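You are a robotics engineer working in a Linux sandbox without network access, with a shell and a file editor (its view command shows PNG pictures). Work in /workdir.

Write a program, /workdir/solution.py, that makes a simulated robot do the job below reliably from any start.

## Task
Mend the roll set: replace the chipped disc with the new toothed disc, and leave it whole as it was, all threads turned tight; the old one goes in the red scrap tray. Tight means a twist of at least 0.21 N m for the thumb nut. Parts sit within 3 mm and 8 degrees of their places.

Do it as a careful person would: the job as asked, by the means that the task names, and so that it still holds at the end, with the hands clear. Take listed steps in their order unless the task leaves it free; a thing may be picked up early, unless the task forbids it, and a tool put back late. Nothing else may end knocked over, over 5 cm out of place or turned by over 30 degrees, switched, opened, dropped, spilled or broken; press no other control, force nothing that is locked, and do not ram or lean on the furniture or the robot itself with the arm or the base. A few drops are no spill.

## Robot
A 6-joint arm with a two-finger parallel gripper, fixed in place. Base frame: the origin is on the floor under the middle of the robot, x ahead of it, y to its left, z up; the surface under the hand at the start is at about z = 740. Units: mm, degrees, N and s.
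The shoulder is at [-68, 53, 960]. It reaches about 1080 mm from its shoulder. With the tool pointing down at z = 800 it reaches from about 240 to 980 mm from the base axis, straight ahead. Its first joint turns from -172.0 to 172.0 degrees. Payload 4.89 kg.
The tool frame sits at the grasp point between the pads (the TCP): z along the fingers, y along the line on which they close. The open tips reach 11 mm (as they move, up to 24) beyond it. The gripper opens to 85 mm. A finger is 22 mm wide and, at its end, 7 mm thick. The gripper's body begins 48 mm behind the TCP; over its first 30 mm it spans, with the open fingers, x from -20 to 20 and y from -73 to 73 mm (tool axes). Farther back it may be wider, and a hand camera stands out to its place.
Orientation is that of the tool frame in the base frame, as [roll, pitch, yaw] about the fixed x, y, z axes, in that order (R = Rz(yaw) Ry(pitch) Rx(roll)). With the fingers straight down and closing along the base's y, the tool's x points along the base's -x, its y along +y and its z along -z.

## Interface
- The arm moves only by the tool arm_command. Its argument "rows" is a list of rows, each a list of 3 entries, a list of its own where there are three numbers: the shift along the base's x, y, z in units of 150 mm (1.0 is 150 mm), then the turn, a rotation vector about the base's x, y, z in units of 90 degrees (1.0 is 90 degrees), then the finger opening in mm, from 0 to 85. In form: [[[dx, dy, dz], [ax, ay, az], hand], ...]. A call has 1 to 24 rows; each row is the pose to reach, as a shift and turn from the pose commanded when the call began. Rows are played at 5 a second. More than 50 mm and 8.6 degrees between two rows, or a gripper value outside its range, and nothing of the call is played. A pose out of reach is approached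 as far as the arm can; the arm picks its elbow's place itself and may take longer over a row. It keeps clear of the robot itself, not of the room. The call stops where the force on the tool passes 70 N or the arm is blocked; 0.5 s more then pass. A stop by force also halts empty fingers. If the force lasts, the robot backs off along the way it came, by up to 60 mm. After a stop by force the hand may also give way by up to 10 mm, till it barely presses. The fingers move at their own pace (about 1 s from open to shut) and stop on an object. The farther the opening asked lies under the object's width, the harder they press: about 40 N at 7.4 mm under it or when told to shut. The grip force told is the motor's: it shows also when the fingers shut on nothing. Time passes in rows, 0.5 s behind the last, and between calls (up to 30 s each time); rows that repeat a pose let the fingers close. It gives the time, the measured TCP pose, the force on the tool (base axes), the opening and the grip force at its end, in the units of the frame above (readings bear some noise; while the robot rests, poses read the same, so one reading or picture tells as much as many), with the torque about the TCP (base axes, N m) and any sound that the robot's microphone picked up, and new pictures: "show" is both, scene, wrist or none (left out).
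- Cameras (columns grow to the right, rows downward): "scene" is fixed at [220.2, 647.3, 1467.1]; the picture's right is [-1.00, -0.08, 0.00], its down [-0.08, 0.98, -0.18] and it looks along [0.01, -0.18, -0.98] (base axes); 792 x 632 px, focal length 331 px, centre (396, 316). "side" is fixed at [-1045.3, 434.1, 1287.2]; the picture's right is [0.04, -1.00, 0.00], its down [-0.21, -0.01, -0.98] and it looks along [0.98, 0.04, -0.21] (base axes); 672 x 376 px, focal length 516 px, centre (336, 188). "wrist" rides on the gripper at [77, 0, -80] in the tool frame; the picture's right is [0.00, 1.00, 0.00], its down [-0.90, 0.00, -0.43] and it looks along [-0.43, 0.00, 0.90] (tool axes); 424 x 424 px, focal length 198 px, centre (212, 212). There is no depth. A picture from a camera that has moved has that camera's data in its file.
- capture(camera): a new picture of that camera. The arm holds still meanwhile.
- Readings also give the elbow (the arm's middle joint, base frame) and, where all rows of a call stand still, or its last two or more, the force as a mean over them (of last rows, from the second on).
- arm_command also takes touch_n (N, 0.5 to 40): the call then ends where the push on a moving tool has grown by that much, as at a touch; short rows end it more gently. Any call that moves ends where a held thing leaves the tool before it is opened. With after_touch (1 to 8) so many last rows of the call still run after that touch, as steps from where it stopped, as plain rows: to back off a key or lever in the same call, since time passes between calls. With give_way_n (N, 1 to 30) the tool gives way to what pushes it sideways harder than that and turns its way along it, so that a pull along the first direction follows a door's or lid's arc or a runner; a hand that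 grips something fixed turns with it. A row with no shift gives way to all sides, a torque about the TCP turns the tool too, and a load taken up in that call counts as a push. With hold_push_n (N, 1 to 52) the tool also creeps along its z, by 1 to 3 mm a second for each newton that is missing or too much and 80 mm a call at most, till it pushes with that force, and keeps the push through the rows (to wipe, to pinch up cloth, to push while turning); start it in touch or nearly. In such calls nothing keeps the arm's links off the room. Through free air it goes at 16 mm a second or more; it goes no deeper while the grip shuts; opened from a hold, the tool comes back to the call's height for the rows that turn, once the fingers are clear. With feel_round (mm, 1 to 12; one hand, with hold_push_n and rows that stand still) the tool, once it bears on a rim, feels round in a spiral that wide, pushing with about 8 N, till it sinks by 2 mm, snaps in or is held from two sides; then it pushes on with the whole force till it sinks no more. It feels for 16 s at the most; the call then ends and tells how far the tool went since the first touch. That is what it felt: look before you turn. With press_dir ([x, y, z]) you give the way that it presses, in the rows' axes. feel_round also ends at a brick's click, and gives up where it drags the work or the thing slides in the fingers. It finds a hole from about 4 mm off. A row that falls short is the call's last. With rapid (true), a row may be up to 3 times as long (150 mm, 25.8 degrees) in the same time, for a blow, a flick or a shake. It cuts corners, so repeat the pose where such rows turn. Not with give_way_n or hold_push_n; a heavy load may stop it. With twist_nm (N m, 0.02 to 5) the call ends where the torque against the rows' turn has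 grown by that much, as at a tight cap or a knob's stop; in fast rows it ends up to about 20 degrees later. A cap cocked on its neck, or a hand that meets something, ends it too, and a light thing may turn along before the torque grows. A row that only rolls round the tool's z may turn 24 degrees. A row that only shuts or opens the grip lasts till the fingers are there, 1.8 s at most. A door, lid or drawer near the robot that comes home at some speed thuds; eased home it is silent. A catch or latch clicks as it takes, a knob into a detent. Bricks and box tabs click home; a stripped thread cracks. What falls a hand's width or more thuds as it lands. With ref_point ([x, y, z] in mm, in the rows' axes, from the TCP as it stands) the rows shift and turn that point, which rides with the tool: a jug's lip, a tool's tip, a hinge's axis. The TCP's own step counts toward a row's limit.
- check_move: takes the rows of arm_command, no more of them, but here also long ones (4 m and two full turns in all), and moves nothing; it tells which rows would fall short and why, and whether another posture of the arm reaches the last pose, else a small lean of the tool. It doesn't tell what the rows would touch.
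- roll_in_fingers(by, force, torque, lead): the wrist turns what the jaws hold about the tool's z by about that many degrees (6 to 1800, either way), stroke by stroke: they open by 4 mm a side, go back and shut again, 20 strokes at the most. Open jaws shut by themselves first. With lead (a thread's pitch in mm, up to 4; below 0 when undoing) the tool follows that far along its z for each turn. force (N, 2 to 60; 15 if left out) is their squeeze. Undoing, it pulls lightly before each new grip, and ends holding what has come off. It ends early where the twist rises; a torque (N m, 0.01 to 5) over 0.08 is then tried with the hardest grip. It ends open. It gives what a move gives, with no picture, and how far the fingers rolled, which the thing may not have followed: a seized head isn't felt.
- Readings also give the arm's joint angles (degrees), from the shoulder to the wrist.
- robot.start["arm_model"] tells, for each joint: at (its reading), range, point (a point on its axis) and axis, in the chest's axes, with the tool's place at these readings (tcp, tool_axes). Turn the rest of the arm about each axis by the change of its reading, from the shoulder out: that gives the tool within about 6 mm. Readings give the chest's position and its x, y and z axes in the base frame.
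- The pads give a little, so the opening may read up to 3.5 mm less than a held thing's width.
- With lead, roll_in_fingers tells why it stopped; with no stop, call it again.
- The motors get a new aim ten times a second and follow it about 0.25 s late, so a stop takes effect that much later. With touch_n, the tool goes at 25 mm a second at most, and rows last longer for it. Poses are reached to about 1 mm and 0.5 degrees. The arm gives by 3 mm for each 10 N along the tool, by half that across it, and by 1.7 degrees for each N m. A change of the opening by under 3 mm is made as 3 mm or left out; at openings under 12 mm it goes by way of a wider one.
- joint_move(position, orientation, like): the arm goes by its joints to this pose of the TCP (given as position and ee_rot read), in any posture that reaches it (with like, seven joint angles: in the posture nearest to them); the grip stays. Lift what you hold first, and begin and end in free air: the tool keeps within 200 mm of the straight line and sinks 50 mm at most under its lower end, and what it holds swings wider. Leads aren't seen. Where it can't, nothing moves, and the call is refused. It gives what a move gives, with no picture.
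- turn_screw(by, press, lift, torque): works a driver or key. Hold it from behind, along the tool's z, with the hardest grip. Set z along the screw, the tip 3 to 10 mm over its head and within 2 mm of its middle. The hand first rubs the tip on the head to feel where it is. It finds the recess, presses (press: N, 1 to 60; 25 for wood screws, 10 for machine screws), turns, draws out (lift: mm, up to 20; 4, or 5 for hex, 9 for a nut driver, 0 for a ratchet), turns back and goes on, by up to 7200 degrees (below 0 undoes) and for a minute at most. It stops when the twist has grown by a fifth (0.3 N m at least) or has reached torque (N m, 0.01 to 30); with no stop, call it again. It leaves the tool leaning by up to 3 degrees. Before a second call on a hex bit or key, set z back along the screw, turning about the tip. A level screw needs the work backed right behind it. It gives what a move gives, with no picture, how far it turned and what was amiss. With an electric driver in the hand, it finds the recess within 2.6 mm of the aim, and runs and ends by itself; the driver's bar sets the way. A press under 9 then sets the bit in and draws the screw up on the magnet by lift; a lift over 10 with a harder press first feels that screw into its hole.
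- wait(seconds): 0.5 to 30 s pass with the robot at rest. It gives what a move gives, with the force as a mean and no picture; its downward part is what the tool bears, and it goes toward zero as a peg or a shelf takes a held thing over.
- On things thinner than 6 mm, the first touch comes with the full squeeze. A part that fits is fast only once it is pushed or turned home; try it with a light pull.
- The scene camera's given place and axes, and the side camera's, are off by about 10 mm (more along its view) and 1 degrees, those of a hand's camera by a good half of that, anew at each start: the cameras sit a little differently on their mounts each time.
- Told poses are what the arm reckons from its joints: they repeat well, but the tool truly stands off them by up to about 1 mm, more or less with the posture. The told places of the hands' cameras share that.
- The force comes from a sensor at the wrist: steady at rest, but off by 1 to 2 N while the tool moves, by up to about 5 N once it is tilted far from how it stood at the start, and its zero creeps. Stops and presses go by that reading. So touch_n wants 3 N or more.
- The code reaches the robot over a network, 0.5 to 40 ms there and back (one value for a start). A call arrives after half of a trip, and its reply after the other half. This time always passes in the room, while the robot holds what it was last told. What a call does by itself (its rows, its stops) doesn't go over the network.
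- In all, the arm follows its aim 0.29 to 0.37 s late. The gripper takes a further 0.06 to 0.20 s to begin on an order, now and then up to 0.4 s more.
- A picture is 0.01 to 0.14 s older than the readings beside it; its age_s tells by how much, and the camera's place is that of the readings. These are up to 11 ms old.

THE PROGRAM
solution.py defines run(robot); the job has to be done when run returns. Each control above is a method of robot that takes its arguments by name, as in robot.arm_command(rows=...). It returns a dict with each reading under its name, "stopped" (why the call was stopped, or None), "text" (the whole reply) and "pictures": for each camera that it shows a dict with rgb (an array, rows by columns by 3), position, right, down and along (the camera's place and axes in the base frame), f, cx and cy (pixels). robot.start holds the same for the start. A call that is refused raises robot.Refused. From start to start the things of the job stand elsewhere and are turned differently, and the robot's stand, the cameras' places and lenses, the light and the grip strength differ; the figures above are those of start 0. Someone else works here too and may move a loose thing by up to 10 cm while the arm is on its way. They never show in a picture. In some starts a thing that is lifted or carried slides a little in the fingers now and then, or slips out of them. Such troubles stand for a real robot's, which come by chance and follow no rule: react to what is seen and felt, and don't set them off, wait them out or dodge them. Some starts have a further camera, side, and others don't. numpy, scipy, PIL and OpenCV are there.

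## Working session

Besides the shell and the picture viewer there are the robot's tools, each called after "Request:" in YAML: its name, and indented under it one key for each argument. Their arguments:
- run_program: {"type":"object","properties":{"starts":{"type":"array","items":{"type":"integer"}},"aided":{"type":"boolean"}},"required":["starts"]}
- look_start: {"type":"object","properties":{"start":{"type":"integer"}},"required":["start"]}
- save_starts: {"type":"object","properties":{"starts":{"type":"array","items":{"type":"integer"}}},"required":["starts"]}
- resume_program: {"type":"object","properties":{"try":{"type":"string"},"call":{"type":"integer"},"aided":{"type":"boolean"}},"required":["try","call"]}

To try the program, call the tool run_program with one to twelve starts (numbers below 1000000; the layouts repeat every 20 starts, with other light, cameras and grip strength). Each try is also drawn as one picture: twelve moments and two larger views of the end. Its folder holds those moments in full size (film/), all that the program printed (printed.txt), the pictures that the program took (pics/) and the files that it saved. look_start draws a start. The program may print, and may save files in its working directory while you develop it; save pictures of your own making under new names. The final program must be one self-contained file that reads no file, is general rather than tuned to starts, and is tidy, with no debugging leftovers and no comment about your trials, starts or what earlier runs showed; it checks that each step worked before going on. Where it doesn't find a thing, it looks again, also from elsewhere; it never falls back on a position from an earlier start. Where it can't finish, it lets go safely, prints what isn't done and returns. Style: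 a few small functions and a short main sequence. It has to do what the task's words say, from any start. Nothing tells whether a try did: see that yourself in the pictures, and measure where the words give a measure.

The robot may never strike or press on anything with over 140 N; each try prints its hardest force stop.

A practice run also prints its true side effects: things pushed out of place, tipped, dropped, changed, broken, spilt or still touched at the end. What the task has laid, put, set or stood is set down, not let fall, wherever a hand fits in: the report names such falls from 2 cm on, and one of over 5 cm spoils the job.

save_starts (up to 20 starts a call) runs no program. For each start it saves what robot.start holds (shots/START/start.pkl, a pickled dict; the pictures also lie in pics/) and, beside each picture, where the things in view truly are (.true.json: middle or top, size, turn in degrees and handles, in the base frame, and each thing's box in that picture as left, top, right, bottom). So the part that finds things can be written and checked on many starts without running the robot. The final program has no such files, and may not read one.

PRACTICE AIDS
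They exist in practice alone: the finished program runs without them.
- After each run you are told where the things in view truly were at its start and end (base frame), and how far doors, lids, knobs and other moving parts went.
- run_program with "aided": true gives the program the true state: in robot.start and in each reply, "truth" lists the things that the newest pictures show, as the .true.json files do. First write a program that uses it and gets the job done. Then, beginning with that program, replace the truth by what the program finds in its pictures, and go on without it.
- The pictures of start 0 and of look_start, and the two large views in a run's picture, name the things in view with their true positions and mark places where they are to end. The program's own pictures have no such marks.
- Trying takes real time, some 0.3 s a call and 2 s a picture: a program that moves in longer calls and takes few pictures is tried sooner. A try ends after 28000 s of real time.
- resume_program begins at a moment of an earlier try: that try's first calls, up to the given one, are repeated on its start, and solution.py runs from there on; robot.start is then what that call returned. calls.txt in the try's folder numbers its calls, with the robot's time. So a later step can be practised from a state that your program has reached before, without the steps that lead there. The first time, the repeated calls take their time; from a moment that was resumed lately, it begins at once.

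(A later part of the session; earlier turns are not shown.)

Request:
run_program:
  starts: [21,23,26,29,30,33,34,36,37,39]
  aided: true

```text
start 21: the program ran to its end; ended at 23 s after 16 calls; force stops 0; side effects: none; picture: runs/009_start21/film.png
truly, at the start (base frame, mm): roll frame middle [544.0, 613.0, 792.0], turned -34.0 degrees; drive gear middle [527.0, 624.0, 761.0], turned -34.0 degrees; drive gear middle [561.0, 602.0, 761.0], turned -24.0 degrees; toothed disc middle [527.0, 624.0, 771.0], turned -34.0 degrees; toothed disc middle [468.0, 799.0, 745.0], turned 121.0 degrees; toothed disc middle [527.0, 624.0, 791.0], turned -34.0 degrees; bearing plate middle [544.0, 613.0, 810.0], turned -34.0 degrees; hand crank middle [512.0, 601.0, 842.0], turned -34.0 degrees; thumb nut middle [481.0, 655.0, 814.0], turned -34.0 degrees; thumb nut middle [607.0, 571.0, 814.0], turned -34.0 degrees; chipped disc middle [561.0, 602.0, 781.0], turned -24.0 degrees; red scrap tray top [675.0, 429.0, 744.0], turned -27.0 degrees
truly, at the end (base frame, mm): roll frame middle [544.0, 613.0, 792.0], turned -34.0 degrees; drive gear middle [527.0, 624.0, 761.0], turned -34.0 degrees; drive gear middle [561.0, 602.0, 761.0], turned -24.0 degrees; toothed disc middle [527.0, 624.0, 771.0], turned -34.0 degrees; toothed disc middle [468.0, 799.0, 745.0], turned 121.0 degrees; toothed disc middle [527.0, 624.0, 791.0], turned -34.0 degrees; bearing plate middle [544.0, 613.0, 810.0], turned -34.0 degrees; hand crank middle [512.0, 601.0, 842.0], turned -34.0 degrees; thumb nut middle [481.0, 655.0, 814.0], turned -34.0 degrees; thumb nut middle [607.0, 571.0, 814.0], turned -34.0 degrees; chipped disc middle [561.0, 602.0, 781.0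], turned -24.0 degrees; red scrap tray top [675.0, 429.0, 744.0], turned -27.0 degrees; scrap tray middle [675.0, 429.0, 752.0], turned -27.0 degrees; leaflet middle [611.0, 902.0, 873.0], turned -50.0 degrees
-34.0, 'tilt': 0, 'foot_top_z': [807.0, 821.0]}, {'name': 'chipped disc', 'centre': [561.0, 602.0, 781.0], 'size': [47.0, 48.0, 10.0], 'yaw': -24.0, 'tilt': 0, 'foot_top_z': [776.0, 786.0]}, {'name': 'red scrap tray', 'top': [675.0, 429.0, 744.0], 'size': [124.0, 94.0], 'yaw': -27.0}, {'name': 'scrap tray', 'centre': [675.0, 429.0, 752.0], 'size': [130.0, 100.0, 25.0], 'yaw': -27.0, 'tilt': 0, 'foot_top_z': [740.0, 765.0]}, {'name': 'leaflet', 'centre': [611.0, 902.0, 873.0], 'size': [420.0, 193.0, 265.0], 'yaw': -50.0, 'tilt': 0, 'foot_top_z': [740.0, 1005.0]}]
[{'name': 'roll frame', 'centre': [544.0, 613.0, 792.0], 'size': [200.0, 90.0, 104.0], 'yaw': -34.0, 'tilt': 0, 'foot_top_z': [740.0, 844.0]}, {'name': 'drive gear', 'centre': [527.0, 624.0, 761.0], 'size': [38.0, 39.0, 10.0], 'yaw': -34.0, 'tilt': 0, 'foot_top_z': [756.0, 766.0]}, {'name': 'drive gear', 'centre': [561.0, 602.0, 761.0], 'size': [38.0, 39.0, 10.0], 'yaw': -24.0, 'tilt': 0, 'foot_top_z': [756.0, 766.0]}, {'name': 'toothed disc', 'centre': [527.0, 624.0, 771.0], 'size': [47.0, 48.0, 10.0], 'yaw': -34.0, 'tilt': 0, 'foot_top_z': [766.0, 776.0]}, {'name': 'toothed disc', 'centre': [468.0, 799.0, 745.0], 'size': [47.0, 48.0, 10.0], 'yaw': 121.0, 'tilt': 0, 'foot_top_z': [740.0, 750.0]}, {'name': 'toothed disc', 'centre': [527.0, 624.0, 791.0], 'size': [47.0, 48.0, 10.0], 'yaw': -34.0, 'tilt': 0, 'foot_top_z': [786.0, 796.0]}, {'name': 'bearing plate', 'centre': [544.0, 613.0, 810.0], 'size': [184.0, 40.0, 26.0], 'yaw': -34.0, 'tilt': 0, 'foot_top_z': [797.0, 823.0]}, {'name': 'hand crank', 'centre':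 [512.0, 601.0, 842.0], 'size': [27.0, 80.0, 40.0], 'yaw': -34.0, 'tilt': 3, 'foot_top_z': [820.0, 865.0]}, {'name': 'thumb nut', 'centre': [481.0, 655.0, 814.0], 'size': [30.0, 30.0, 14.0], 'yaw': -34.0, 'tilt': 0, 'foot_top_z': [807.0, 821.0]}, {'name': 'thumb nut', 'centre': [607.0, 571.0, 814.0], 'size': [30.0, 30.0, 14.0], 'yaw': -34.0, 'tilt': 0, 'foot_top_z': [807.0, 821.0]}, {'name': 'chipped disc', 'centre': [561.0, 602.0, 781.0], 'size': [47.0, 48.0, 10.0], 'yaw': -24.0, 'tilt': 0, 'foot_top_z': [776.0, 786.0]}, {'name': 'red scrap tray', 'top': [675.0, 429.0, 744.0], 'size': [124.0, 94.0], 'yaw': -27.0}, {'name': 'scrap tray', 'centre': [675.0, 429.0, 752.0], 'size': [130.0, 100.0, 25.0], 'yaw': -27.0, 'tilt': 0, 'foot_top_z': [740.0, 765.0]}, {'name': 'leaflet', 'centre': [611.0, 902.0, 873.0], 'size': [420.0, 193.0, 265.0], 'yaw': -50.0, 'tilt': 0, 'foot_top_z': [740.0, 1005.0]}]

start 23: the program ran to its end; ended at 24 s after 16 calls; force stops 0; side effects: none; picture: runs/009_start23/film.png
truly, at the start (base frame, mm): roll frame middle [527.0, 541.0, 792.0], turned -9.0 degrees; toothed disc middle [345.0, 514.0, 745.0], turned 152.0 degrees; toothed disc middle [507.0, 544.0, 791.0], turned -9.0 degrees; bearing plate middle [527.0, 541.0, 810.0], turned -9.0 degrees; hand crank middle [503.0, 517.0, 842.0], turned -8.0 degrees; thumb nut middle [452.0, 553.0, 814.0], turned -9.0 degrees; thumb nut middle [602.0, 530.0, 814.0], turned -9.0 degrees; red scrap tray top [666.0, 373.0, 744.0], turned -12.0 degrees
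truly, at the end (base frame, mm): roll frame middle [527.0, 541.0, 792.0], turned -9.0 degrees; toothed disc middle [345.0, 514.0, 745.0], turned 152.0 degrees; toothed disc middle [507.0, 544.0, 791.0], turned -9.0 degrees; bearing plate middle [527.0, 541.0, 810.0], turned -9.0 degrees; hand crank middle [503.0, 517.0, 842.0], turned -8.0 degrees; thumb nut middle [452.0, 553.0, 814.0], turned -9.0 degrees; thumb nut middle [602.0, 530.0, 814.0], turned -9.0 degrees; chipped disc middle [547.0, 539.0, 781.0], turned 1.0 degrees; red scrap tray top [666.0, 373.0, 744.0], turned -12.0 degrees; leaflet middle [610.0, 796.0, 873.0], turned -41.0 degrees; scrap tray middle [666.0, 373.0, 752.0], turned -12.0 degrees
.0, 26.0], 'yaw': -9.0, 'tilt': 0, 'foot_top_z': [797.0, 823.0]}, {'name': 'hand crank', 'centre': [503.0, 517.0, 842.0], 'size': [27.0, 80.0, 40.0], 'yaw': -8.0, 'tilt': 3, 'foot_top_z': [820.0, 865.0]}, {'name': 'thumb nut', 'centre': [452.0, 553.0, 814.0], 'size': [30.0, 30.0, 14.0], 'yaw': -9.0, 'tilt': 0, 'foot_top_z': [807.0, 821.0]}, {'name': 'thumb nut', 'centre': [602.0, 530.0, 814.0], 'size': [30.0, 30.0, 14.0], 'yaw': -9.0, 'tilt': 0, 'foot_top_z': [807.0, 821.0]}, {'name': 'chipped disc', 'centre': [547.0, 539.0, 781.0], 'size': [47.0, 48.0, 10.0], 'yaw': 1.0, 'tilt': 0, 'foot_top_z': [776.0, 786.0]}, {'name': 'red scrap tray', 'top': [666.0, 373.0, 744.0], 'size': [124.0, 94.0], 'yaw': -12.0}, {'name': 'leaflet', 'centre': [610.0, 796.0, 873.0], 'size': [420.0, 193.0, 265.0], 'yaw': -41.0, 'tilt': 0, 'foot_top_z': [740.0, 1005.0]}, {'name': 'scrap tray', 'centre': [666.0, 373.0, 752.0], 'size': [130.0, 100.0, 25.0], 'yaw': -12.0, 'tilt': 0, 'foot_top_z': [740.0, 765.0]}]
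[{'name': 'roll frame', 'centre': [527.0, 541.0, 792.0], 'size': [200.0, 90.0, 104.0], 'yaw': -9.0, 'tilt': 0, 'foot_top_z': [740.0, 844.0]}, {'name': 'toothed disc', 'centre': [345.0, 514.0, 745.0], 'size': [47.0, 48.0, 10.0], 'yaw': 152.0, 'tilt': 0, 'foot_top_z': [740.0, 750.0]}, {'name': 'toothed disc', 'centre': [507.0, 544.0, 791.0], 'size': [47.0, 48.0, 10.0], 'yaw': -9.0, 'tilt': 0, 'foot_top_z': [786.0, 796.0]}, {'name': 'bearing plate', 'centre': [527.0, 541.0, 810.0], 'size': [184.0, 40.0, 26.0], 'yaw': -9.0, 'tilt': 0, 'foot_top_z': [797.0, 823.0]}, {'name': 'hand crank', 'centre': [503.0, 517.0, 842.0], 'size': [27.0, 80.0, 40.0], 'yaw': -8.0, 'tilt': 3, 'foot_top_z': [820.0, 865.0]}, {'name': 'thumb nut', 'centre': [452.0, 553.0, 814.0], 'size': [30.0, 30.0, 14.0], 'yaw': -9.0, 'tilt': 0, 'foot_top_z': [807.0, 821.0]}, {'name': 'thumb nut', 'centre': [602.0, 530.0, 814.0], 'size': [30.0, 30.0, 14.0], 'yaw': -9.0, 'tilt': 0, 'foot_top_z': [807.0, 821.0]}, {'name': 'chipped disc', 'centre': [547.0, 539.0, 781.0], 'size': [47.0, 48.0, 10.0], 'yaw': 1.0, 'tilt': 0, 'foot_top_z': [776.0, 786.0]}, {'name': 'red scrap tray', 'top': [666.0, 373.0, 744.0], 'size': [124.0, 94.0], 'yaw': -12.0}, {'name': 'leaflet', 'centre': [610.0, 796.0, 873.0], 'size': [420.0, 193.0, 265.0], 'yaw': -41.0, 'tilt': 0, 'foot_top_z': [740.0, 1005.0]}, {'name': 'scrap tray', 'centre': [666.0, 373.0, 752.0], 'size': [130.0, 100.0, 25.0], 'yaw': -12.0, 'tilt': 0, 'foot_top_z': [740.0, 765.0]}]

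start 26: the program ran to its end; ended at 24 s after 16 calls; force stops 0; side effects: none; picture: runs/009_start26/film.png
truly, at the start (base frame, mm): roll frame middle [384.0, 387.0, 792.0], turned -25.0 degrees; drive gear middle [366.0, 395.0, 761.0], turned -25.0 degrees; drive gear middle [402.0, 378.0, 761.0], turned -15.0 degrees; toothed disc middle [366.0, 395.0, 771.0], turned -25.0 degrees; toothed disc middle [275.0, 656.0, 745.0], turned 87.0 degrees; toothed disc middle [366.0, 395.0, 791.0], turned -25.0 degrees; bearing plate middle [384.0, 387.0, 810.0], turned -25.0 degrees; hand crank middle [354.0, 370.0, 842.0], turned -25.0 degrees; thumb nut middle [315.0, 419.0, 814.0], turned -25.0 degrees; thumb nut middle [453.0, 355.0, 814.0], turned -25.0 degrees; chipped disc middle [402.0, 378.0, 781.0], turned -15.0 degrees; red scrap tray top [728.0, 518.0, 744.0], turned -48.0 degrees
truly, at the end (base frame, mm): roll frame middle [384.0, 387.0, 792.0], turned -25.0 degrees; drive gear middle [366.0, 395.0, 761.0], turned -25.0 degrees; drive gear middle [402.0, 378.0, 761.0], turned -15.0 degrees; toothed disc middle [366.0, 395.0, 771.0], turned -25.0 degrees; toothed disc middle [275.0, 656.0, 745.0], turned 87.0 degrees; toothed disc middle [366.0, 395.0, 791.0], turned -25.0 degrees; bearing plate middle [384.0, 387.0, 810.0], turned -25.0 degrees; hand crank middle [354.0, 370.0, 842.0], turned -25.0 degrees; thumb nut middle [315.0, 419.0, 814.0], turned -25.0 degrees; thumb nut middle [453.0, 355.0, 814.0], turned -25.0 degrees; chipped disc middle [402.0, 378.0, 781.0], turned -15.0 degrees; red scrap tray top [728.0, 518.0, 744.0], turned -48.0 degrees; scrap tray middle [728.0, 518.0, 752.0], turned -48.0 degrees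; leaflet middle [537.0, 769.0, 873.0], turned -43.0 degrees
 -25.0, 'tilt': 0, 'foot_top_z': [807.0, 821.0]}, {'name': 'chipped disc', 'centre': [402.0, 378.0, 781.0], 'size': [47.0, 48.0, 10.0], 'yaw': -15.0, 'tilt': 0, 'foot_top_z': [776.0, 786.0]}, {'name': 'red scrap tray', 'top': [728.0, 518.0, 744.0], 'size': [124.0, 94.0], 'yaw': -48.0}, {'name': 'scrap tray', 'centre': [728.0, 518.0, 752.0], 'size': [130.0, 100.0, 25.0], 'yaw': -48.0, 'tilt': 0, 'foot_top_z': [740.0, 765.0]}, {'name': 'leaflet', 'centre': [537.0, 769.0, 873.0], 'size': [420.0, 193.0, 265.0], 'yaw': -43.0, 'tilt': 0, 'foot_top_z': [740.0, 1005.0]}]
[{'name': 'roll frame', 'centre': [384.0, 387.0, 792.0], 'size': [200.0, 90.0, 104.0], 'yaw': -25.0, 'tilt': 0, 'foot_top_z': [740.0, 844.0]}, {'name': 'drive gear', 'centre': [366.0, 395.0, 761.0], 'size': [38.0, 39.0, 10.0], 'yaw': -25.0, 'tilt': 0, 'foot_top_z': [756.0, 766.0]}, {'name': 'drive gear', 'centre': [402.0, 378.0, 761.0], 'size': [38.0, 39.0, 10.0], 'yaw': -15.0, 'tilt': 0, 'foot_top_z': [756.0, 766.0]}, {'name': 'toothed disc', 'centre': [366.0, 395.0, 771.0], 'size': [47.0, 48.0, 10.0], 'yaw': -25.0, 'tilt': 0, 'foot_top_z': [766.0, 776.0]}, {'name': 'toothed disc', 'centre': [275.0, 656.0, 745.0], 'size': [47.0, 48.0, 10.0], 'yaw': 87.0, 'tilt': 0, 'foot_top_z': [740.0, 750.0]}, {'name': 'toothed disc', 'centre': [366.0, 395.0, 791.0], 'size': [47.0, 48.0, 10.0], 'yaw': -25.0, 'tilt': 0, 'foot_top_z': [786.0, 796.0]}, {'name': 'bearing plate', 'centre': [384.0, 387.0, 810.0], 'size': [184.0, 40.0, 26.0], 'yaw': -25.0, 'tilt': 0, 'foot_top_z': [797.0, 823.0]}, {'name': 'hand crank', 'centre': [354.0, 370.0, 842.0], 'size': [27.0, 80.0, 40.0], 'yaw': -25.0, 'tilt': 3, 'foot_top_z': [820.0, 865.0]}, {'name': 'thumb nut', 'centre': [315.0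, 419.0, 814.0], 'size': [30.0, 30.0, 14.0], 'yaw': -25.0, 'tilt': 0, 'foot_top_z': [807.0, 821.0]}, {'name': 'thumb nut', 'centre': [453.0, 355.0, 814.0], 'size': [30.0, 30.0, 14.0], 'yaw': -25.0, 'tilt': 0, 'foot_top_z': [807.0, 821.0]}, {'name': 'chipped disc', 'centre': [402.0, 378.0, 781.0], 'size': [47.0, 48.0, 10.0], 'yaw': -15.0, 'tilt': 0, 'foot_top_z': [776.0, 786.0]}, {'name': 'red scrap tray', 'top': [728.0, 518.0, 744.0], 'size': [124.0, 94.0], 'yaw': -48.0}, {'name': 'scrap tray', 'centre': [728.0, 518.0, 752.0], 'size': [130.0, 100.0, 25.0], 'yaw': -48.0, 'tilt': 0, 'foot_top_z': [740.0, 765.0]}, {'name': 'leaflet', 'centre': [537.0, 769.0, 873.0], 'size': [420.0, 193.0, 265.0], 'yaw': -43.0, 'tilt': 0, 'foot_top_z': [740.0, 1005.0]}]

start 29: the program ran to its end; ended at 24 s after 16 calls; force stops 0; side effects: none; picture: runs/009_start29/film.png
truly, at the start (base frame, mm): roll frame middle [539.0, 318.0, 792.0], turned -33.0 degrees; drive gear middle [522.0, 329.0, 761.0], turned -33.0 degrees; toothed disc middle [522.0, 329.0, 771.0], turned -33.0 degrees; toothed disc middle [334.0, 546.0, 745.0], turned 77.0 degrees; toothed disc middle [522.0, 329.0, 791.0], turned -33.0 degrees; bearing plate middle [539.0, 318.0, 810.0], turned -33.0 degrees; hand crank middle [508.0, 306.0, 842.0], turned -33.0 degrees; thumb nut middle [475.0, 359.0, 814.0], turned -33.0 degrees; thumb nut middle [603.0, 277.0, 814.0], turned -33.0 degrees; red scrap tray top [683.0, 436.0, 744.0], turned -46.0 degrees; scrap tray middle [683.0, 436.0, 752.0], turned -46.0 degrees
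truly, at the end (base frame, mm): roll frame middle [539.0, 318.0, 792.0], turned -33.0 degrees; drive gear middle [522.0, 329.0, 761.0], turned -33.0 degrees; toothed disc middle [522.0, 329.0, 771.0], turned -33.0 degrees; toothed disc middle [334.0, 546.0, 745.0], turned 77.0 degrees; toothed disc middle [522.0, 329.0, 791.0], turned -33.0 degrees; bearing plate middle [539.0, 318.0, 810.0], turned -33.0 degrees; hand crank middle [508.0, 306.0, 842.0], turned -33.0 degrees; thumb nut middle [475.0, 359.0, 814.0], turned -33.0 degrees; thumb nut middle [603.0, 277.0, 814.0], turned -33.0 degrees; chipped disc middle [556.0, 307.0, 781.0], turned -23.0 degrees; red scrap tray top [683.0, 436.0, 744.0], turned -46.0 degrees; scrap tray middle [683.0, 436.0, 752.0], turned -46.0 degrees
aw': -33.0, 'tilt': 0, 'foot_top_z': [797.0, 823.0]}, {'name': 'hand crank', 'centre': [508.0, 306.0, 842.0], 'size': [27.0, 80.0, 40.0], 'yaw': -33.0, 'tilt': 3, 'foot_top_z': [820.0, 865.0]}, {'name': 'thumb nut', 'centre': [475.0, 359.0, 814.0], 'size': [30.0, 30.0, 14.0], 'yaw': -33.0, 'tilt': 0, 'foot_top_z': [807.0, 821.0]}, {'name': 'thumb nut', 'centre': [603.0, 277.0, 814.0], 'size': [30.0, 30.0, 14.0], 'yaw': -33.0, 'tilt': 0, 'foot_top_z': [807.0, 821.0]}, {'name': 'chipped disc', 'centre': [556.0, 307.0, 781.0], 'size': [47.0, 48.0, 10.0], 'yaw': -23.0, 'tilt': 0, 'foot_top_z': [776.0, 786.0]}, {'name': 'red scrap tray', 'top': [683.0, 436.0, 744.0], 'size': [124.0, 94.0], 'yaw': -46.0}, {'name': 'scrap tray', 'centre': [683.0, 436.0, 752.0], 'size': [130.0, 100.0, 25.0], 'yaw': -46.0, 'tilt': 0, 'foot_top_z': [740.0, 765.0]}]
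[{'name': 'roll frame', 'centre': [539.0, 318.0, 792.0], 'size': [200.0, 90.0, 104.0], 'yaw': -33.0, 'tilt': 0, 'foot_top_z': [740.0, 844.0]}, {'name': 'drive gear', 'centre': [522.0, 329.0, 761.0], 'size': [38.0, 39.0, 10.0], 'yaw': -33.0, 'tilt': 0, 'foot_top_z': [756.0, 766.0]}, {'name': 'toothed disc', 'centre': [522.0, 329.0, 771.0], 'size': [47.0, 48.0, 10.0], 'yaw': -33.0, 'tilt': 0, 'foot_top_z': [766.0, 776.0]}, {'name': 'toothed disc', 'centre': [334.0, 546.0, 745.0], 'size': [47.0, 48.0, 10.0], 'yaw': 77.0, 'tilt': 0, 'foot_top_z': [740.0, 750.0]}, {'name': 'toothed disc', 'centre': [522.0, 329.0, 791.0], 'size': [47.0, 48.0, 10.0], 'yaw': -33.0, 'tilt': 0, 'foot_top_z': [786.0, 796.0]}, {'name': 'bearing plate', 'centre': [539.0, 318.0, 810.0], 'size': [184.0, 40.0, 26.0], 'yaw': -33.0, 'tilt': 0, 'foot_top_z': [797.0, 823.0]}, {'name': 'hand crank', 'centre': [508.0, 306.0, 842.0], 'size': [27.0, 80.0, 40.0], 'yaw': -33.0, 'tilt': 3, 'foot_top_z': [820.0, 865.0]}, {'name': 'thumb nut', 'centre': [475.0, 359.0, 814.0], 'size': [30.0, 30.0, 14.0], 'yaw': -33.0, 'tilt': 0, 'foot_top_z': [807.0, 821.0]}, {'name': 'thumb nut', 'centre': [603.0, 277.0, 814.0], 'size': [30.0, 30.0, 14.0], 'yaw': -33.0, 'tilt': 0, 'foot_top_z': [807.0, 821.0]}, {'name': 'chipped disc', 'centre': [556.0, 307.0, 781.0], 'size': [47.0, 48.0, 10.0], 'yaw': -23.0, 'tilt': 0, 'foot_top_z': [776.0, 786.0]}, {'name': 'red scrap tray', 'top': [683.0, 436.0, 744.0], 'size': [124.0, 94.0], 'yaw': -46.0}, {'name': 'scrap tray', 'centre': [683.0, 436.0, 752.0], 'size': [130.0, 100.0, 25.0], 'yaw': -46.0, 'tilt': 0, 'foot_top_z': [740.0, 765.0]}]

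start 30: the program ran to its end; ended at 24 s after 16 calls; force stops 0; side effects: none; picture: runs/009_start30/film.png
truly, at the start (base frame, mm): roll frame middle [557.0, 503.0, 792.0], turned -43.0 degrees; drive gear middle [543.0, 517.0, 761.0], turned -43.0 degrees; drive gear middle [572.0, 490.0, 761.0], turned -33.0 degrees; toothed disc middle [543.0, 517.0, 771.0], turned -43.0 degrees; spacing collar middle [543.0, 517.0, 781.0], turned -43.0 degrees; toothed disc middle [460.0, 675.0, 745.0], turned -166.0 degrees; toothed disc middle [543.0, 517.0, 791.0], turned -43.0 degrees; bearing plate middle [557.0, 503.0, 810.0], turned -43.0 degrees; hand crank middle [524.0, 496.0, 842.0], turned -42.0 degrees; thumb nut middle [501.0, 554.0, 814.0], turned -43.0 degrees; thumb nut middle [613.0, 452.0, 814.0], turned -43.0 degrees; chipped disc middle [572.0, 489.0, 781.0], turned -33.0 degrees; red scrap tray top [825.0, 458.0, 744.0], turned -77.0 degrees
truly, at the end (base frame, mm): roll frame middle [557.0, 503.0, 792.0], turned -43.0 degrees; drive gear middle [543.0, 517.0, 761.0], turned -43.0 degrees; drive gear middle [572.0, 490.0, 761.0], turned -33.0 degrees; toothed disc middle [543.0, 517.0, 771.0], turned -43.0 degrees; spacing collar middle [543.0, 517.0, 781.0], turned -43.0 degrees; toothed disc middle [460.0, 675.0, 745.0], turned -166.0 degrees; toothed disc middle [543.0, 517.0, 791.0], turned -43.0 degrees; bearing plate middle [557.0, 503.0, 810.0], turned -43.0 degrees; hand crank middle [524.0, 496.0, 842.0], turned -42.0 degrees; thumb nut middle [501.0, 554.0, 814.0], turned -43.0 degrees; thumb nut middle [613.0, 452.0, 814.0], turned -43.0 degrees; chipped disc middle [572.0, 489.0, 781.0], turned -33.0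 degrees; red scrap tray top [825.0, 458.0, 744.0], turned -77.0 degrees; leaflet middle [631.0, 780.0, 873.0], turned -49.0 degrees; scrap tray middle [825.0, 458.0, 752.0], turned -77.0 degrees
.0, 'tilt': 0, 'foot_top_z': [776.0, 786.0]}, {'name': 'red scrap tray', 'top': [825.0, 458.0, 744.0], 'size': [124.0, 94.0], 'yaw': -77.0}, {'name': 'leaflet', 'centre': [631.0, 780.0, 873.0], 'size': [420.0, 193.0, 265.0], 'yaw': -49.0, 'tilt': 0, 'foot_top_z': [740.0, 1005.0]}, {'name': 'scrap tray', 'centre': [825.0, 458.0, 752.0], 'size': [130.0, 100.0, 25.0], 'yaw': -77.0, 'tilt': 0, 'foot_top_z': [740.0, 765.0]}]
[{'name': 'roll frame', 'centre': [557.0, 503.0, 792.0], 'size': [200.0, 90.0, 104.0], 'yaw': -43.0, 'tilt': 0, 'foot_top_z': [740.0, 844.0]}, {'name': 'drive gear', 'centre': [543.0, 517.0, 761.0], 'size': [38.0, 39.0, 10.0], 'yaw': -43.0, 'tilt': 0, 'foot_top_z': [756.0, 766.0]}, {'name': 'drive gear', 'centre': [572.0, 490.0, 761.0], 'size': [38.0, 39.0, 10.0], 'yaw': -33.0, 'tilt': 0, 'foot_top_z': [756.0, 766.0]}, {'name': 'toothed disc', 'centre': [543.0, 517.0, 771.0], 'size': [47.0, 48.0, 10.0], 'yaw': -43.0, 'tilt': 0, 'foot_top_z': [766.0, 776.0]}, {'name': 'spacing collar', 'centre': [543.0, 517.0, 781.0], 'size': [28.0, 28.0, 10.0], 'yaw': -43.0, 'tilt': 0, 'foot_top_z': [776.0, 786.0]}, {'name': 'toothed disc', 'centre': [460.0, 675.0, 745.0], 'size': [47.0, 48.0, 10.0], 'yaw': -166.0, 'tilt': 0, 'foot_top_z': [740.0, 750.0]}, {'name': 'toothed disc', 'centre': [543.0, 517.0, 791.0], 'size': [47.0, 48.0, 10.0], 'yaw': -43.0, 'tilt': 0, 'foot_top_z': [786.0, 796.0]}, {'name': 'bearing plate', 'centre': [557.0, 503.0, 810.0], 'size': [184.0, 40.0, 26.0], 'yaw': -43.0, 'tilt': 0, 'foot_top_z': [797.0, 823.0]}, {'name': 'hand crank', 'centre': [524.0, 496.0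, 842.0], 'size': [27.0, 80.0, 40.0], 'yaw': -42.0, 'tilt': 3, 'foot_top_z': [820.0, 865.0]}, {'name': 'thumb nut', 'centre': [501.0, 554.0, 814.0], 'size': [30.0, 30.0, 14.0], 'yaw': -43.0, 'tilt': 0, 'foot_top_z': [807.0, 821.0]}, {'name': 'thumb nut', 'centre': [613.0, 452.0, 814.0], 'size': [30.0, 30.0, 14.0], 'yaw': -43.0, 'tilt': 0, 'foot_top_z': [807.0, 821.0]}, {'name': 'chipped disc', 'centre': [572.0, 489.0, 781.0], 'size': [47.0, 48.0, 10.0], 'yaw': -33.0, 'tilt': 0, 'foot_top_z': [776.0, 786.0]}, {'name': 'red scrap tray', 'top': [825.0, 458.0, 744.0], 'size': [124.0, 94.0], 'yaw': -77.0}, {'name': 'leaflet', 'centre': [631.0, 780.0, 873.0], 'size': [420.0, 193.0, 265.0], 'yaw': -49.0, 'tilt': 0, 'foot_top_z': [740.0, 1005.0]}, {'name': 'scrap tray', 'centre': [825.0, 458.0, 752.0], 'size': [130.0, 100.0, 25.0], 'yaw': -77.0, 'tilt': 0, 'foot_top_z': [740.0, 765.0]}]

start 33: the program ran to its end; ended at 24 s after 16 calls; force stops 0; side effects: none; picture: runs/009_start33/film.png
truly, at the start (base frame, mm): roll frame middle [507.0, 477.0, 792.0], turned -53.0 degrees; drive gear middle [495.0, 493.0, 761.0], turned -53.0 degrees; drive gear middle [519.0, 461.0, 761.0], turned -43.0 degrees; toothed disc middle [495.0, 493.0, 771.0], turned -53.0 degrees; toothed disc middle [433.0, 859.0, 745.0], turned 89.0 degrees; toothed disc middle [495.0, 493.0, 791.0], turned -53.0 degrees; bearing plate middle [507.0, 477.0, 810.0], turned -53.0 degrees; hand crank middle [473.0, 476.0, 842.0], turned -53.0 degrees; thumb nut middle [461.0, 537.0, 814.0], turned -53.0 degrees; thumb nut middle [553.0, 416.0, 814.0], turned -53.0 degrees; chipped disc middle [519.0, 461.0, 781.0], turned -43.0 degrees; red scrap tray top [713.0, 325.0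, 744.0], turned -31.0 degrees
truly, at the end (base frame, mm): roll frame middle [507.0, 477.0, 792.0], turned -53.0 degrees; drive gear middle [495.0, 493.0, 761.0], turned -53.0 degrees; drive gear middle [519.0, 461.0, 761.0], turned -43.0 degrees; toothed disc middle [495.0, 493.0, 771.0], turned -53.0 degrees; toothed disc middle [433.0, 859.0, 745.0], turned 89.0 degrees; toothed disc middle [495.0, 493.0, 791.0], turned -53.0 degrees; bearing plate middle [507.0, 477.0, 810.0], turned -53.0 degrees; hand crank middle [473.0, 476.0, 842.0], turned -53.0 degrees; thumb nut middle [461.0, 537.0, 814.0], turned -53.0 degrees; thumb nut middle [553.0, 416.0, 814.0], turned -53.0 degrees; chipped disc middle [519.0, 461.0, 781.0], turned -43.0 degrees; red scrap tray top [713.0, 325.0, 744.0], turned -31.0 degrees; scrap tray middle [713.0, 325.0, 752.0], turned -31.0 degrees; leaflet middle [807.0, 714.0, 873.0], turned -53.0 degrees
 -53.0, 'tilt': 0, 'foot_top_z': [807.0, 821.0]}, {'name': 'chipped disc', 'centre': [519.0, 461.0, 781.0], 'size': [47.0, 48.0, 10.0], 'yaw': -43.0, 'tilt': 0, 'foot_top_z': [776.0, 786.0]}, {'name': 'red scrap tray', 'top': [713.0, 325.0, 744.0], 'size': [124.0, 94.0], 'yaw': -31.0}, {'name': 'scrap tray', 'centre': [713.0, 325.0, 752.0], 'size': [130.0, 100.0, 25.0], 'yaw': -31.0, 'tilt': 0, 'foot_top_z': [740.0, 765.0]}, {'name': 'leaflet', 'centre': [807.0, 714.0, 873.0], 'size': [420.0, 193.0, 265.0], 'yaw': -53.0, 'tilt': 0, 'foot_top_z': [740.0, 1005.0]}]
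[{'name': 'roll frame', 'centre': [507.0, 477.0, 792.0], 'size': [200.0, 90.0, 104.0], 'yaw': -53.0, 'tilt': 0, 'foot_top_z': [740.0, 844.0]}, {'name': 'drive gear', 'centre': [495.0, 493.0, 761.0], 'size': [38.0, 39.0, 10.0], 'yaw': -53.0, 'tilt': 0, 'foot_top_z': [756.0, 766.0]}, {'name': 'drive gear', 'centre': [519.0, 461.0, 761.0], 'size': [38.0, 39.0, 10.0], 'yaw': -43.0, 'tilt': 0, 'foot_top_z': [756.0, 766.0]}, {'name': 'toothed disc', 'centre': [495.0, 493.0, 771.0], 'size': [47.0, 48.0, 10.0], 'yaw': -53.0, 'tilt': 0, 'foot_top_z': [766.0, 776.0]}, {'name': 'toothed disc', 'centre': [433.0, 859.0, 745.0], 'size': [47.0, 48.0, 10.0], 'yaw': 89.0, 'tilt': 0, 'foot_top_z': [740.0, 750.0]}, {'name': 'toothed disc', 'centre': [495.0, 493.0, 791.0], 'size': [47.0, 48.0, 10.0], 'yaw': -53.0, 'tilt': 0, 'foot_top_z': [786.0, 796.0]}, {'name': 'bearing plate', 'centre': [507.0, 477.0, 810.0], 'size': [184.0, 40.0, 26.0], 'yaw': -53.0, 'tilt': 0, 'foot_top_z': [797.0, 823.0]}, {'name': 'hand crank', 'centre': [473.0, 476.0, 842.0], 'size': [27.0, 80.0, 40.0], 'yaw': -53.0, 'tilt': 3, 'foot_top_z': [820.0, 865.0]}, {'name': 'thumb nut', 'centre': [461.0, 537.0, 814.0], 'size': [30.0, 30.0, 14.0], 'yaw': -53.0, 'tilt': 0, 'foot_top_z': [807.0, 821.0]}, {'name': 'thumb nut', 'centre': [553.0, 416.0, 814.0], 'size': [30.0, 30.0, 14.0], 'yaw': -53.0, 'tilt': 0, 'foot_top_z': [807.0, 821.0]}, {'name': 'chipped disc', 'centre': [519.0, 461.0, 781.0], 'size': [47.0, 48.0, 10.0], 'yaw': -43.0, 'tilt': 0, 'foot_top_z': [776.0, 786.0]}, {'name': 'red scrap tray', 'top': [713.0, 325.0, 744.0], 'size': [124.0, 94.0], 'yaw': -31.0}, {'name': 'scrap tray', 'centre': [713.0, 325.0, 752.0], 'size': [130.0, 100.0, 25.0], 'yaw': -31.0, 'tilt': 0, 'foot_top_z': [740.0, 765.0]}, {'name': 'leaflet',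 'centre': [807.0, 714.0, 873.0], 'size': [420.0, 193.0, 265.0], 'yaw': -53.0, 'tilt': 0, 'foot_top_z': [740.0, 1005.0]}]

start 34: the program ran to its end; ended at 24 s after 16 calls; force stops 0; side effects: none; picture: runs/009_start34/film.png
truly, at the start (base frame, mm): roll frame middle [361.0, 528.0, 792.0], turned -100.0 degrees; drive gear middle [365.0, 548.0, 761.0], turned -100.0 degrees; drive gear middle [358.0, 508.0, 761.0], turned -90.0 degrees; toothed disc middle [365.0, 548.0, 771.0], turned -100.0 degrees; spacing collar middle [358.0, 508.0, 771.0], turned -90.0 degrees; spacing collar middle [365.0, 548.0, 781.0], turned -100.0 degrees; toothed disc middle [151.0, 780.0, 745.0], turned -30.0 degrees; toothed disc middle [365.0, 548.0, 791.0], turned -100.0 degrees; spacing collar middle [358.0, 508.0, 791.0], turned -90.0 degrees; bearing plate middle [361.0, 528.0, 810.0], turned -100.0 degrees; hand crank middle [338.0, 552.0, 842.0], turned -100.0 degrees; thumb nut middle [374.0, 603.0, 814.0], turned -100.0 degrees; thumb nut middle [348.0, 453.0, 814.0], turned -100.0 degrees; chipped disc middle [358.0, 508.0, 781.0], turned -90.0 degrees; red scrap tray top [597.0, 407.0, 744.0], turned -41.0 degrees
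truly, at the end (base frame, mm): roll frame middle [361.0, 528.0, 792.0], turned -100.0 degrees; drive gear middle [365.0, 548.0, 761.0], turned -100.0 degrees; drive gear middle [358.0, 508.0, 761.0], turned -90.0 degrees; toothed disc middle [365.0, 548.0, 771.0], turned -100.0 degrees; spacing collar middle [358.0, 508.0, 771.0], turned -90.0 degrees; spacing collar middle [365.0, 548.0, 781.0], turned -100.0 degrees; toothed disc middle [151.0, 780.0, 745.0], turned -30.0 degrees; toothed disc middle [365.0, 548.0, 791.0], turned -100.0 degrees; spacing collar middle [358.0, 508.0, 791.0], turned -90.0 degrees; bearing plate middle [361.0, 528.0, 810.0], turned -100.0 degrees; hand crank middle [338.0, 552.0, 842.0], turned -100.0 degrees; thumb nut middle [374.0, 603.0, 814.0], turned -100.0 degrees; thumb nut middle [348.0, 453.0, 814.0], turned -100.0 degrees; chipped disc middle [358.0, 508.0, 781.0], turned -90.0 degrees; red scrap tray top [597.0, 407.0, 744.0], turned -41.0 degrees; leaflet middle [481.0, 773.0, 873.0], turned -53.0 degrees
0, 'foot_top_z': [776.0, 786.0]}, {'name': 'red scrap tray', 'top': [597.0, 407.0, 744.0], 'size': [124.0, 94.0], 'yaw': -41.0}, {'name': 'leaflet', 'centre': [481.0, 773.0, 873.0], 'size': [420.0, 193.0, 265.0], 'yaw': -53.0, 'tilt': 0, 'foot_top_z': [740.0, 1005.0]}]
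[{'name': 'roll frame', 'centre': [361.0, 528.0, 792.0], 'size': [200.0, 90.0, 104.0], 'yaw': -100.0, 'tilt': 0, 'foot_top_z': [740.0, 844.0]}, {'name': 'drive gear', 'centre': [365.0, 548.0, 761.0], 'size': [38.0, 39.0, 10.0], 'yaw': -100.0, 'tilt': 0, 'foot_top_z': [756.0, 766.0]}, {'name': 'drive gear', 'centre': [358.0, 508.0, 761.0], 'size': [38.0, 39.0, 10.0], 'yaw': -90.0, 'tilt': 0, 'foot_top_z': [756.0, 766.0]}, {'name': 'toothed disc', 'centre': [365.0, 548.0, 771.0], 'size': [47.0, 48.0, 10.0], 'yaw': -100.0, 'tilt': 0, 'foot_top_z': [766.0, 776.0]}, {'name': 'spacing collar', 'centre': [358.0, 508.0, 771.0], 'size': [28.0, 28.0, 10.0], 'yaw': -90.0, 'tilt': 0, 'foot_top_z': [766.0, 776.0]}, {'name': 'spacing collar', 'centre': [365.0, 548.0, 781.0], 'size': [28.0, 28.0, 10.0], 'yaw': -100.0, 'tilt': 0, 'foot_top_z': [776.0, 786.0]}, {'name': 'toothed disc', 'centre': [151.0, 780.0, 745.0], 'size': [47.0, 48.0, 10.0], 'yaw': -30.0, 'tilt': 0, 'foot_top_z': [740.0, 750.0]}, {'name': 'toothed disc', 'centre': [365.0, 548.0, 791.0], 'size': [47.0, 48.0, 10.0], 'yaw': -100.0, 'tilt': 0, 'foot_top_z': [786.0, 796.0]}, {'name': 'spacing collar', 'centre': [358.0, 508.0, 791.0], 'size': [28.0, 28.0, 10.0], 'yaw': -90.0, 'tilt': 0, 'foot_top_z': [786.0, 796.0]}, {'name': 'bearing plate', 'centre': [361.0, 528.0, 810.0], 'size': [184.0, 40.0, 26.0], 'yaw': -100.0, 'tilt': 0, 'foot_top_z': [797.0, 823.0]}, {'name': 'hand crank', 'centre': [338.0, 552.0, 842.0], 'size': [27.0, 80.0, 40.0], 'yaw': -100.0, 'tilt': 3, 'foot_top_z': [820.0, 865.0]}, {'name': 'thumb nut', 'centre': [374.0, 603.0, 814.0], 'size': [30.0, 30.0, 14.0], 'yaw': -100.0, 'tilt': 0, 'foot_top_z': [807.0, 821.0]}, {'name': 'thumb nut', 'centre': [348.0, 453.0, 814.0], 'size': [30.0, 30.0, 14.0], 'yaw':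 -100.0, 'tilt': 0, 'foot_top_z': [807.0, 821.0]}, {'name': 'chipped disc', 'centre': [358.0, 508.0, 781.0], 'size': [47.0, 48.0, 10.0], 'yaw': -90.0, 'tilt': 0, 'foot_top_z': [776.0, 786.0]}, {'name': 'red scrap tray', 'top': [597.0, 407.0, 744.0], 'size': [124.0, 94.0], 'yaw': -41.0}, {'name': 'leaflet', 'centre': [481.0, 773.0, 873.0], 'size': [420.0, 193.0, 265.0], 'yaw': -53.0, 'tilt': 0, 'foot_top_z': [740.0, 1005.0]}]

start 36: the program ran to its end; ended at 23 s after 16 calls; force stops 0; side effects: none; picture: runs/009_start36/film.png
truly, at the start (base frame, mm): roll frame middle [672.0, 192.0, 792.0], turned -89.0 degrees; drive gear middle [671.0, 212.0, 761.0], turned -89.0 degrees; drive gear middle [672.0, 172.0, 761.0], turned -79.0 degrees; toothed disc middle [671.0, 212.0, 771.0], turned -89.0 degrees; spacing collar middle [672.0, 172.0, 771.0], turned -79.0 degrees; spacing collar middle [671.0, 212.0, 781.0], turned -89.0 degrees; toothed disc middle [524.0, 231.0, 745.0], turned -179.0 degrees; toothed disc middle [671.0, 212.0, 791.0], turned -89.0 degrees; spacing collar middle [672.0, 172.0, 791.0], turned -79.0 degrees; bearing plate middle [672.0, 192.0, 810.0], turned -89.0 degrees; hand crank middle [644.0, 211.0, 842.0], turned -89.0 degrees; thumb nut middle [671.0, 268.0, 814.0], turned -89.0 degrees; thumb nut middle [672.0, 116.0, 814.0], turned -89.0 degrees; chipped disc middle [672.0, 172.0, 781.0], turned -79.0 degrees; red scrap tray top [555.0, -8.0, 744.0], turned -113.0 degrees; leaflet middle [849.0, 283.0, 873.0], turned -89.0 degrees
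truly, at the end (base frame, mm): roll frame middle [672.0, 192.0, 792.0], turned -89.0 degrees; drive gear middle [671.0, 212.0, 761.0], turned -89.0 degrees; drive gear middle [672.0, 172.0, 761.0], turned -79.0 degrees; toothed disc middle [671.0, 212.0, 771.0], turned -89.0 degrees; spacing collar middle [672.0, 172.0, 771.0], turned -79.0 degrees; spacing collar middle [671.0, 212.0, 781.0], turned -89.0 degrees; toothed disc middle [524.0, 231.0, 745.0], turned -179.0 degrees; toothed disc middle [671.0, 212.0, 791.0], turned -89.0 degrees; spacing collar middle [672.0, 172.0, 791.0], turned -79.0 degrees; bearing plate middle [672.0, 192.0, 810.0], turned -89.0 degrees; hand crank middle [644.0, 211.0, 842.0], turned -89.0 degrees; thumb nut middle [671.0, 268.0, 814.0], turned -89.0 degrees; thumb nut middle [672.0, 116.0, 814.0], turned -89.0 degrees; chipped disc middle [672.0, 172.0, 781.0], turned -79.0 degrees; red scrap tray top [555.0, -8.0, 744.0], turned -113.0 degrees; leaflet middle [849.0, 283.0, 873.0], turned -89.0 degrees
'tilt': 0, 'foot_top_z': [776.0, 786.0]}, {'name': 'red scrap tray', 'top': [555.0, -8.0, 744.0], 'size': [124.0, 94.0], 'yaw': -113.0}, {'name': 'leaflet', 'centre': [849.0, 283.0, 873.0], 'size': [420.0, 193.0, 265.0], 'yaw': -89.0, 'tilt': 0, 'foot_top_z': [740.0, 1005.0]}]
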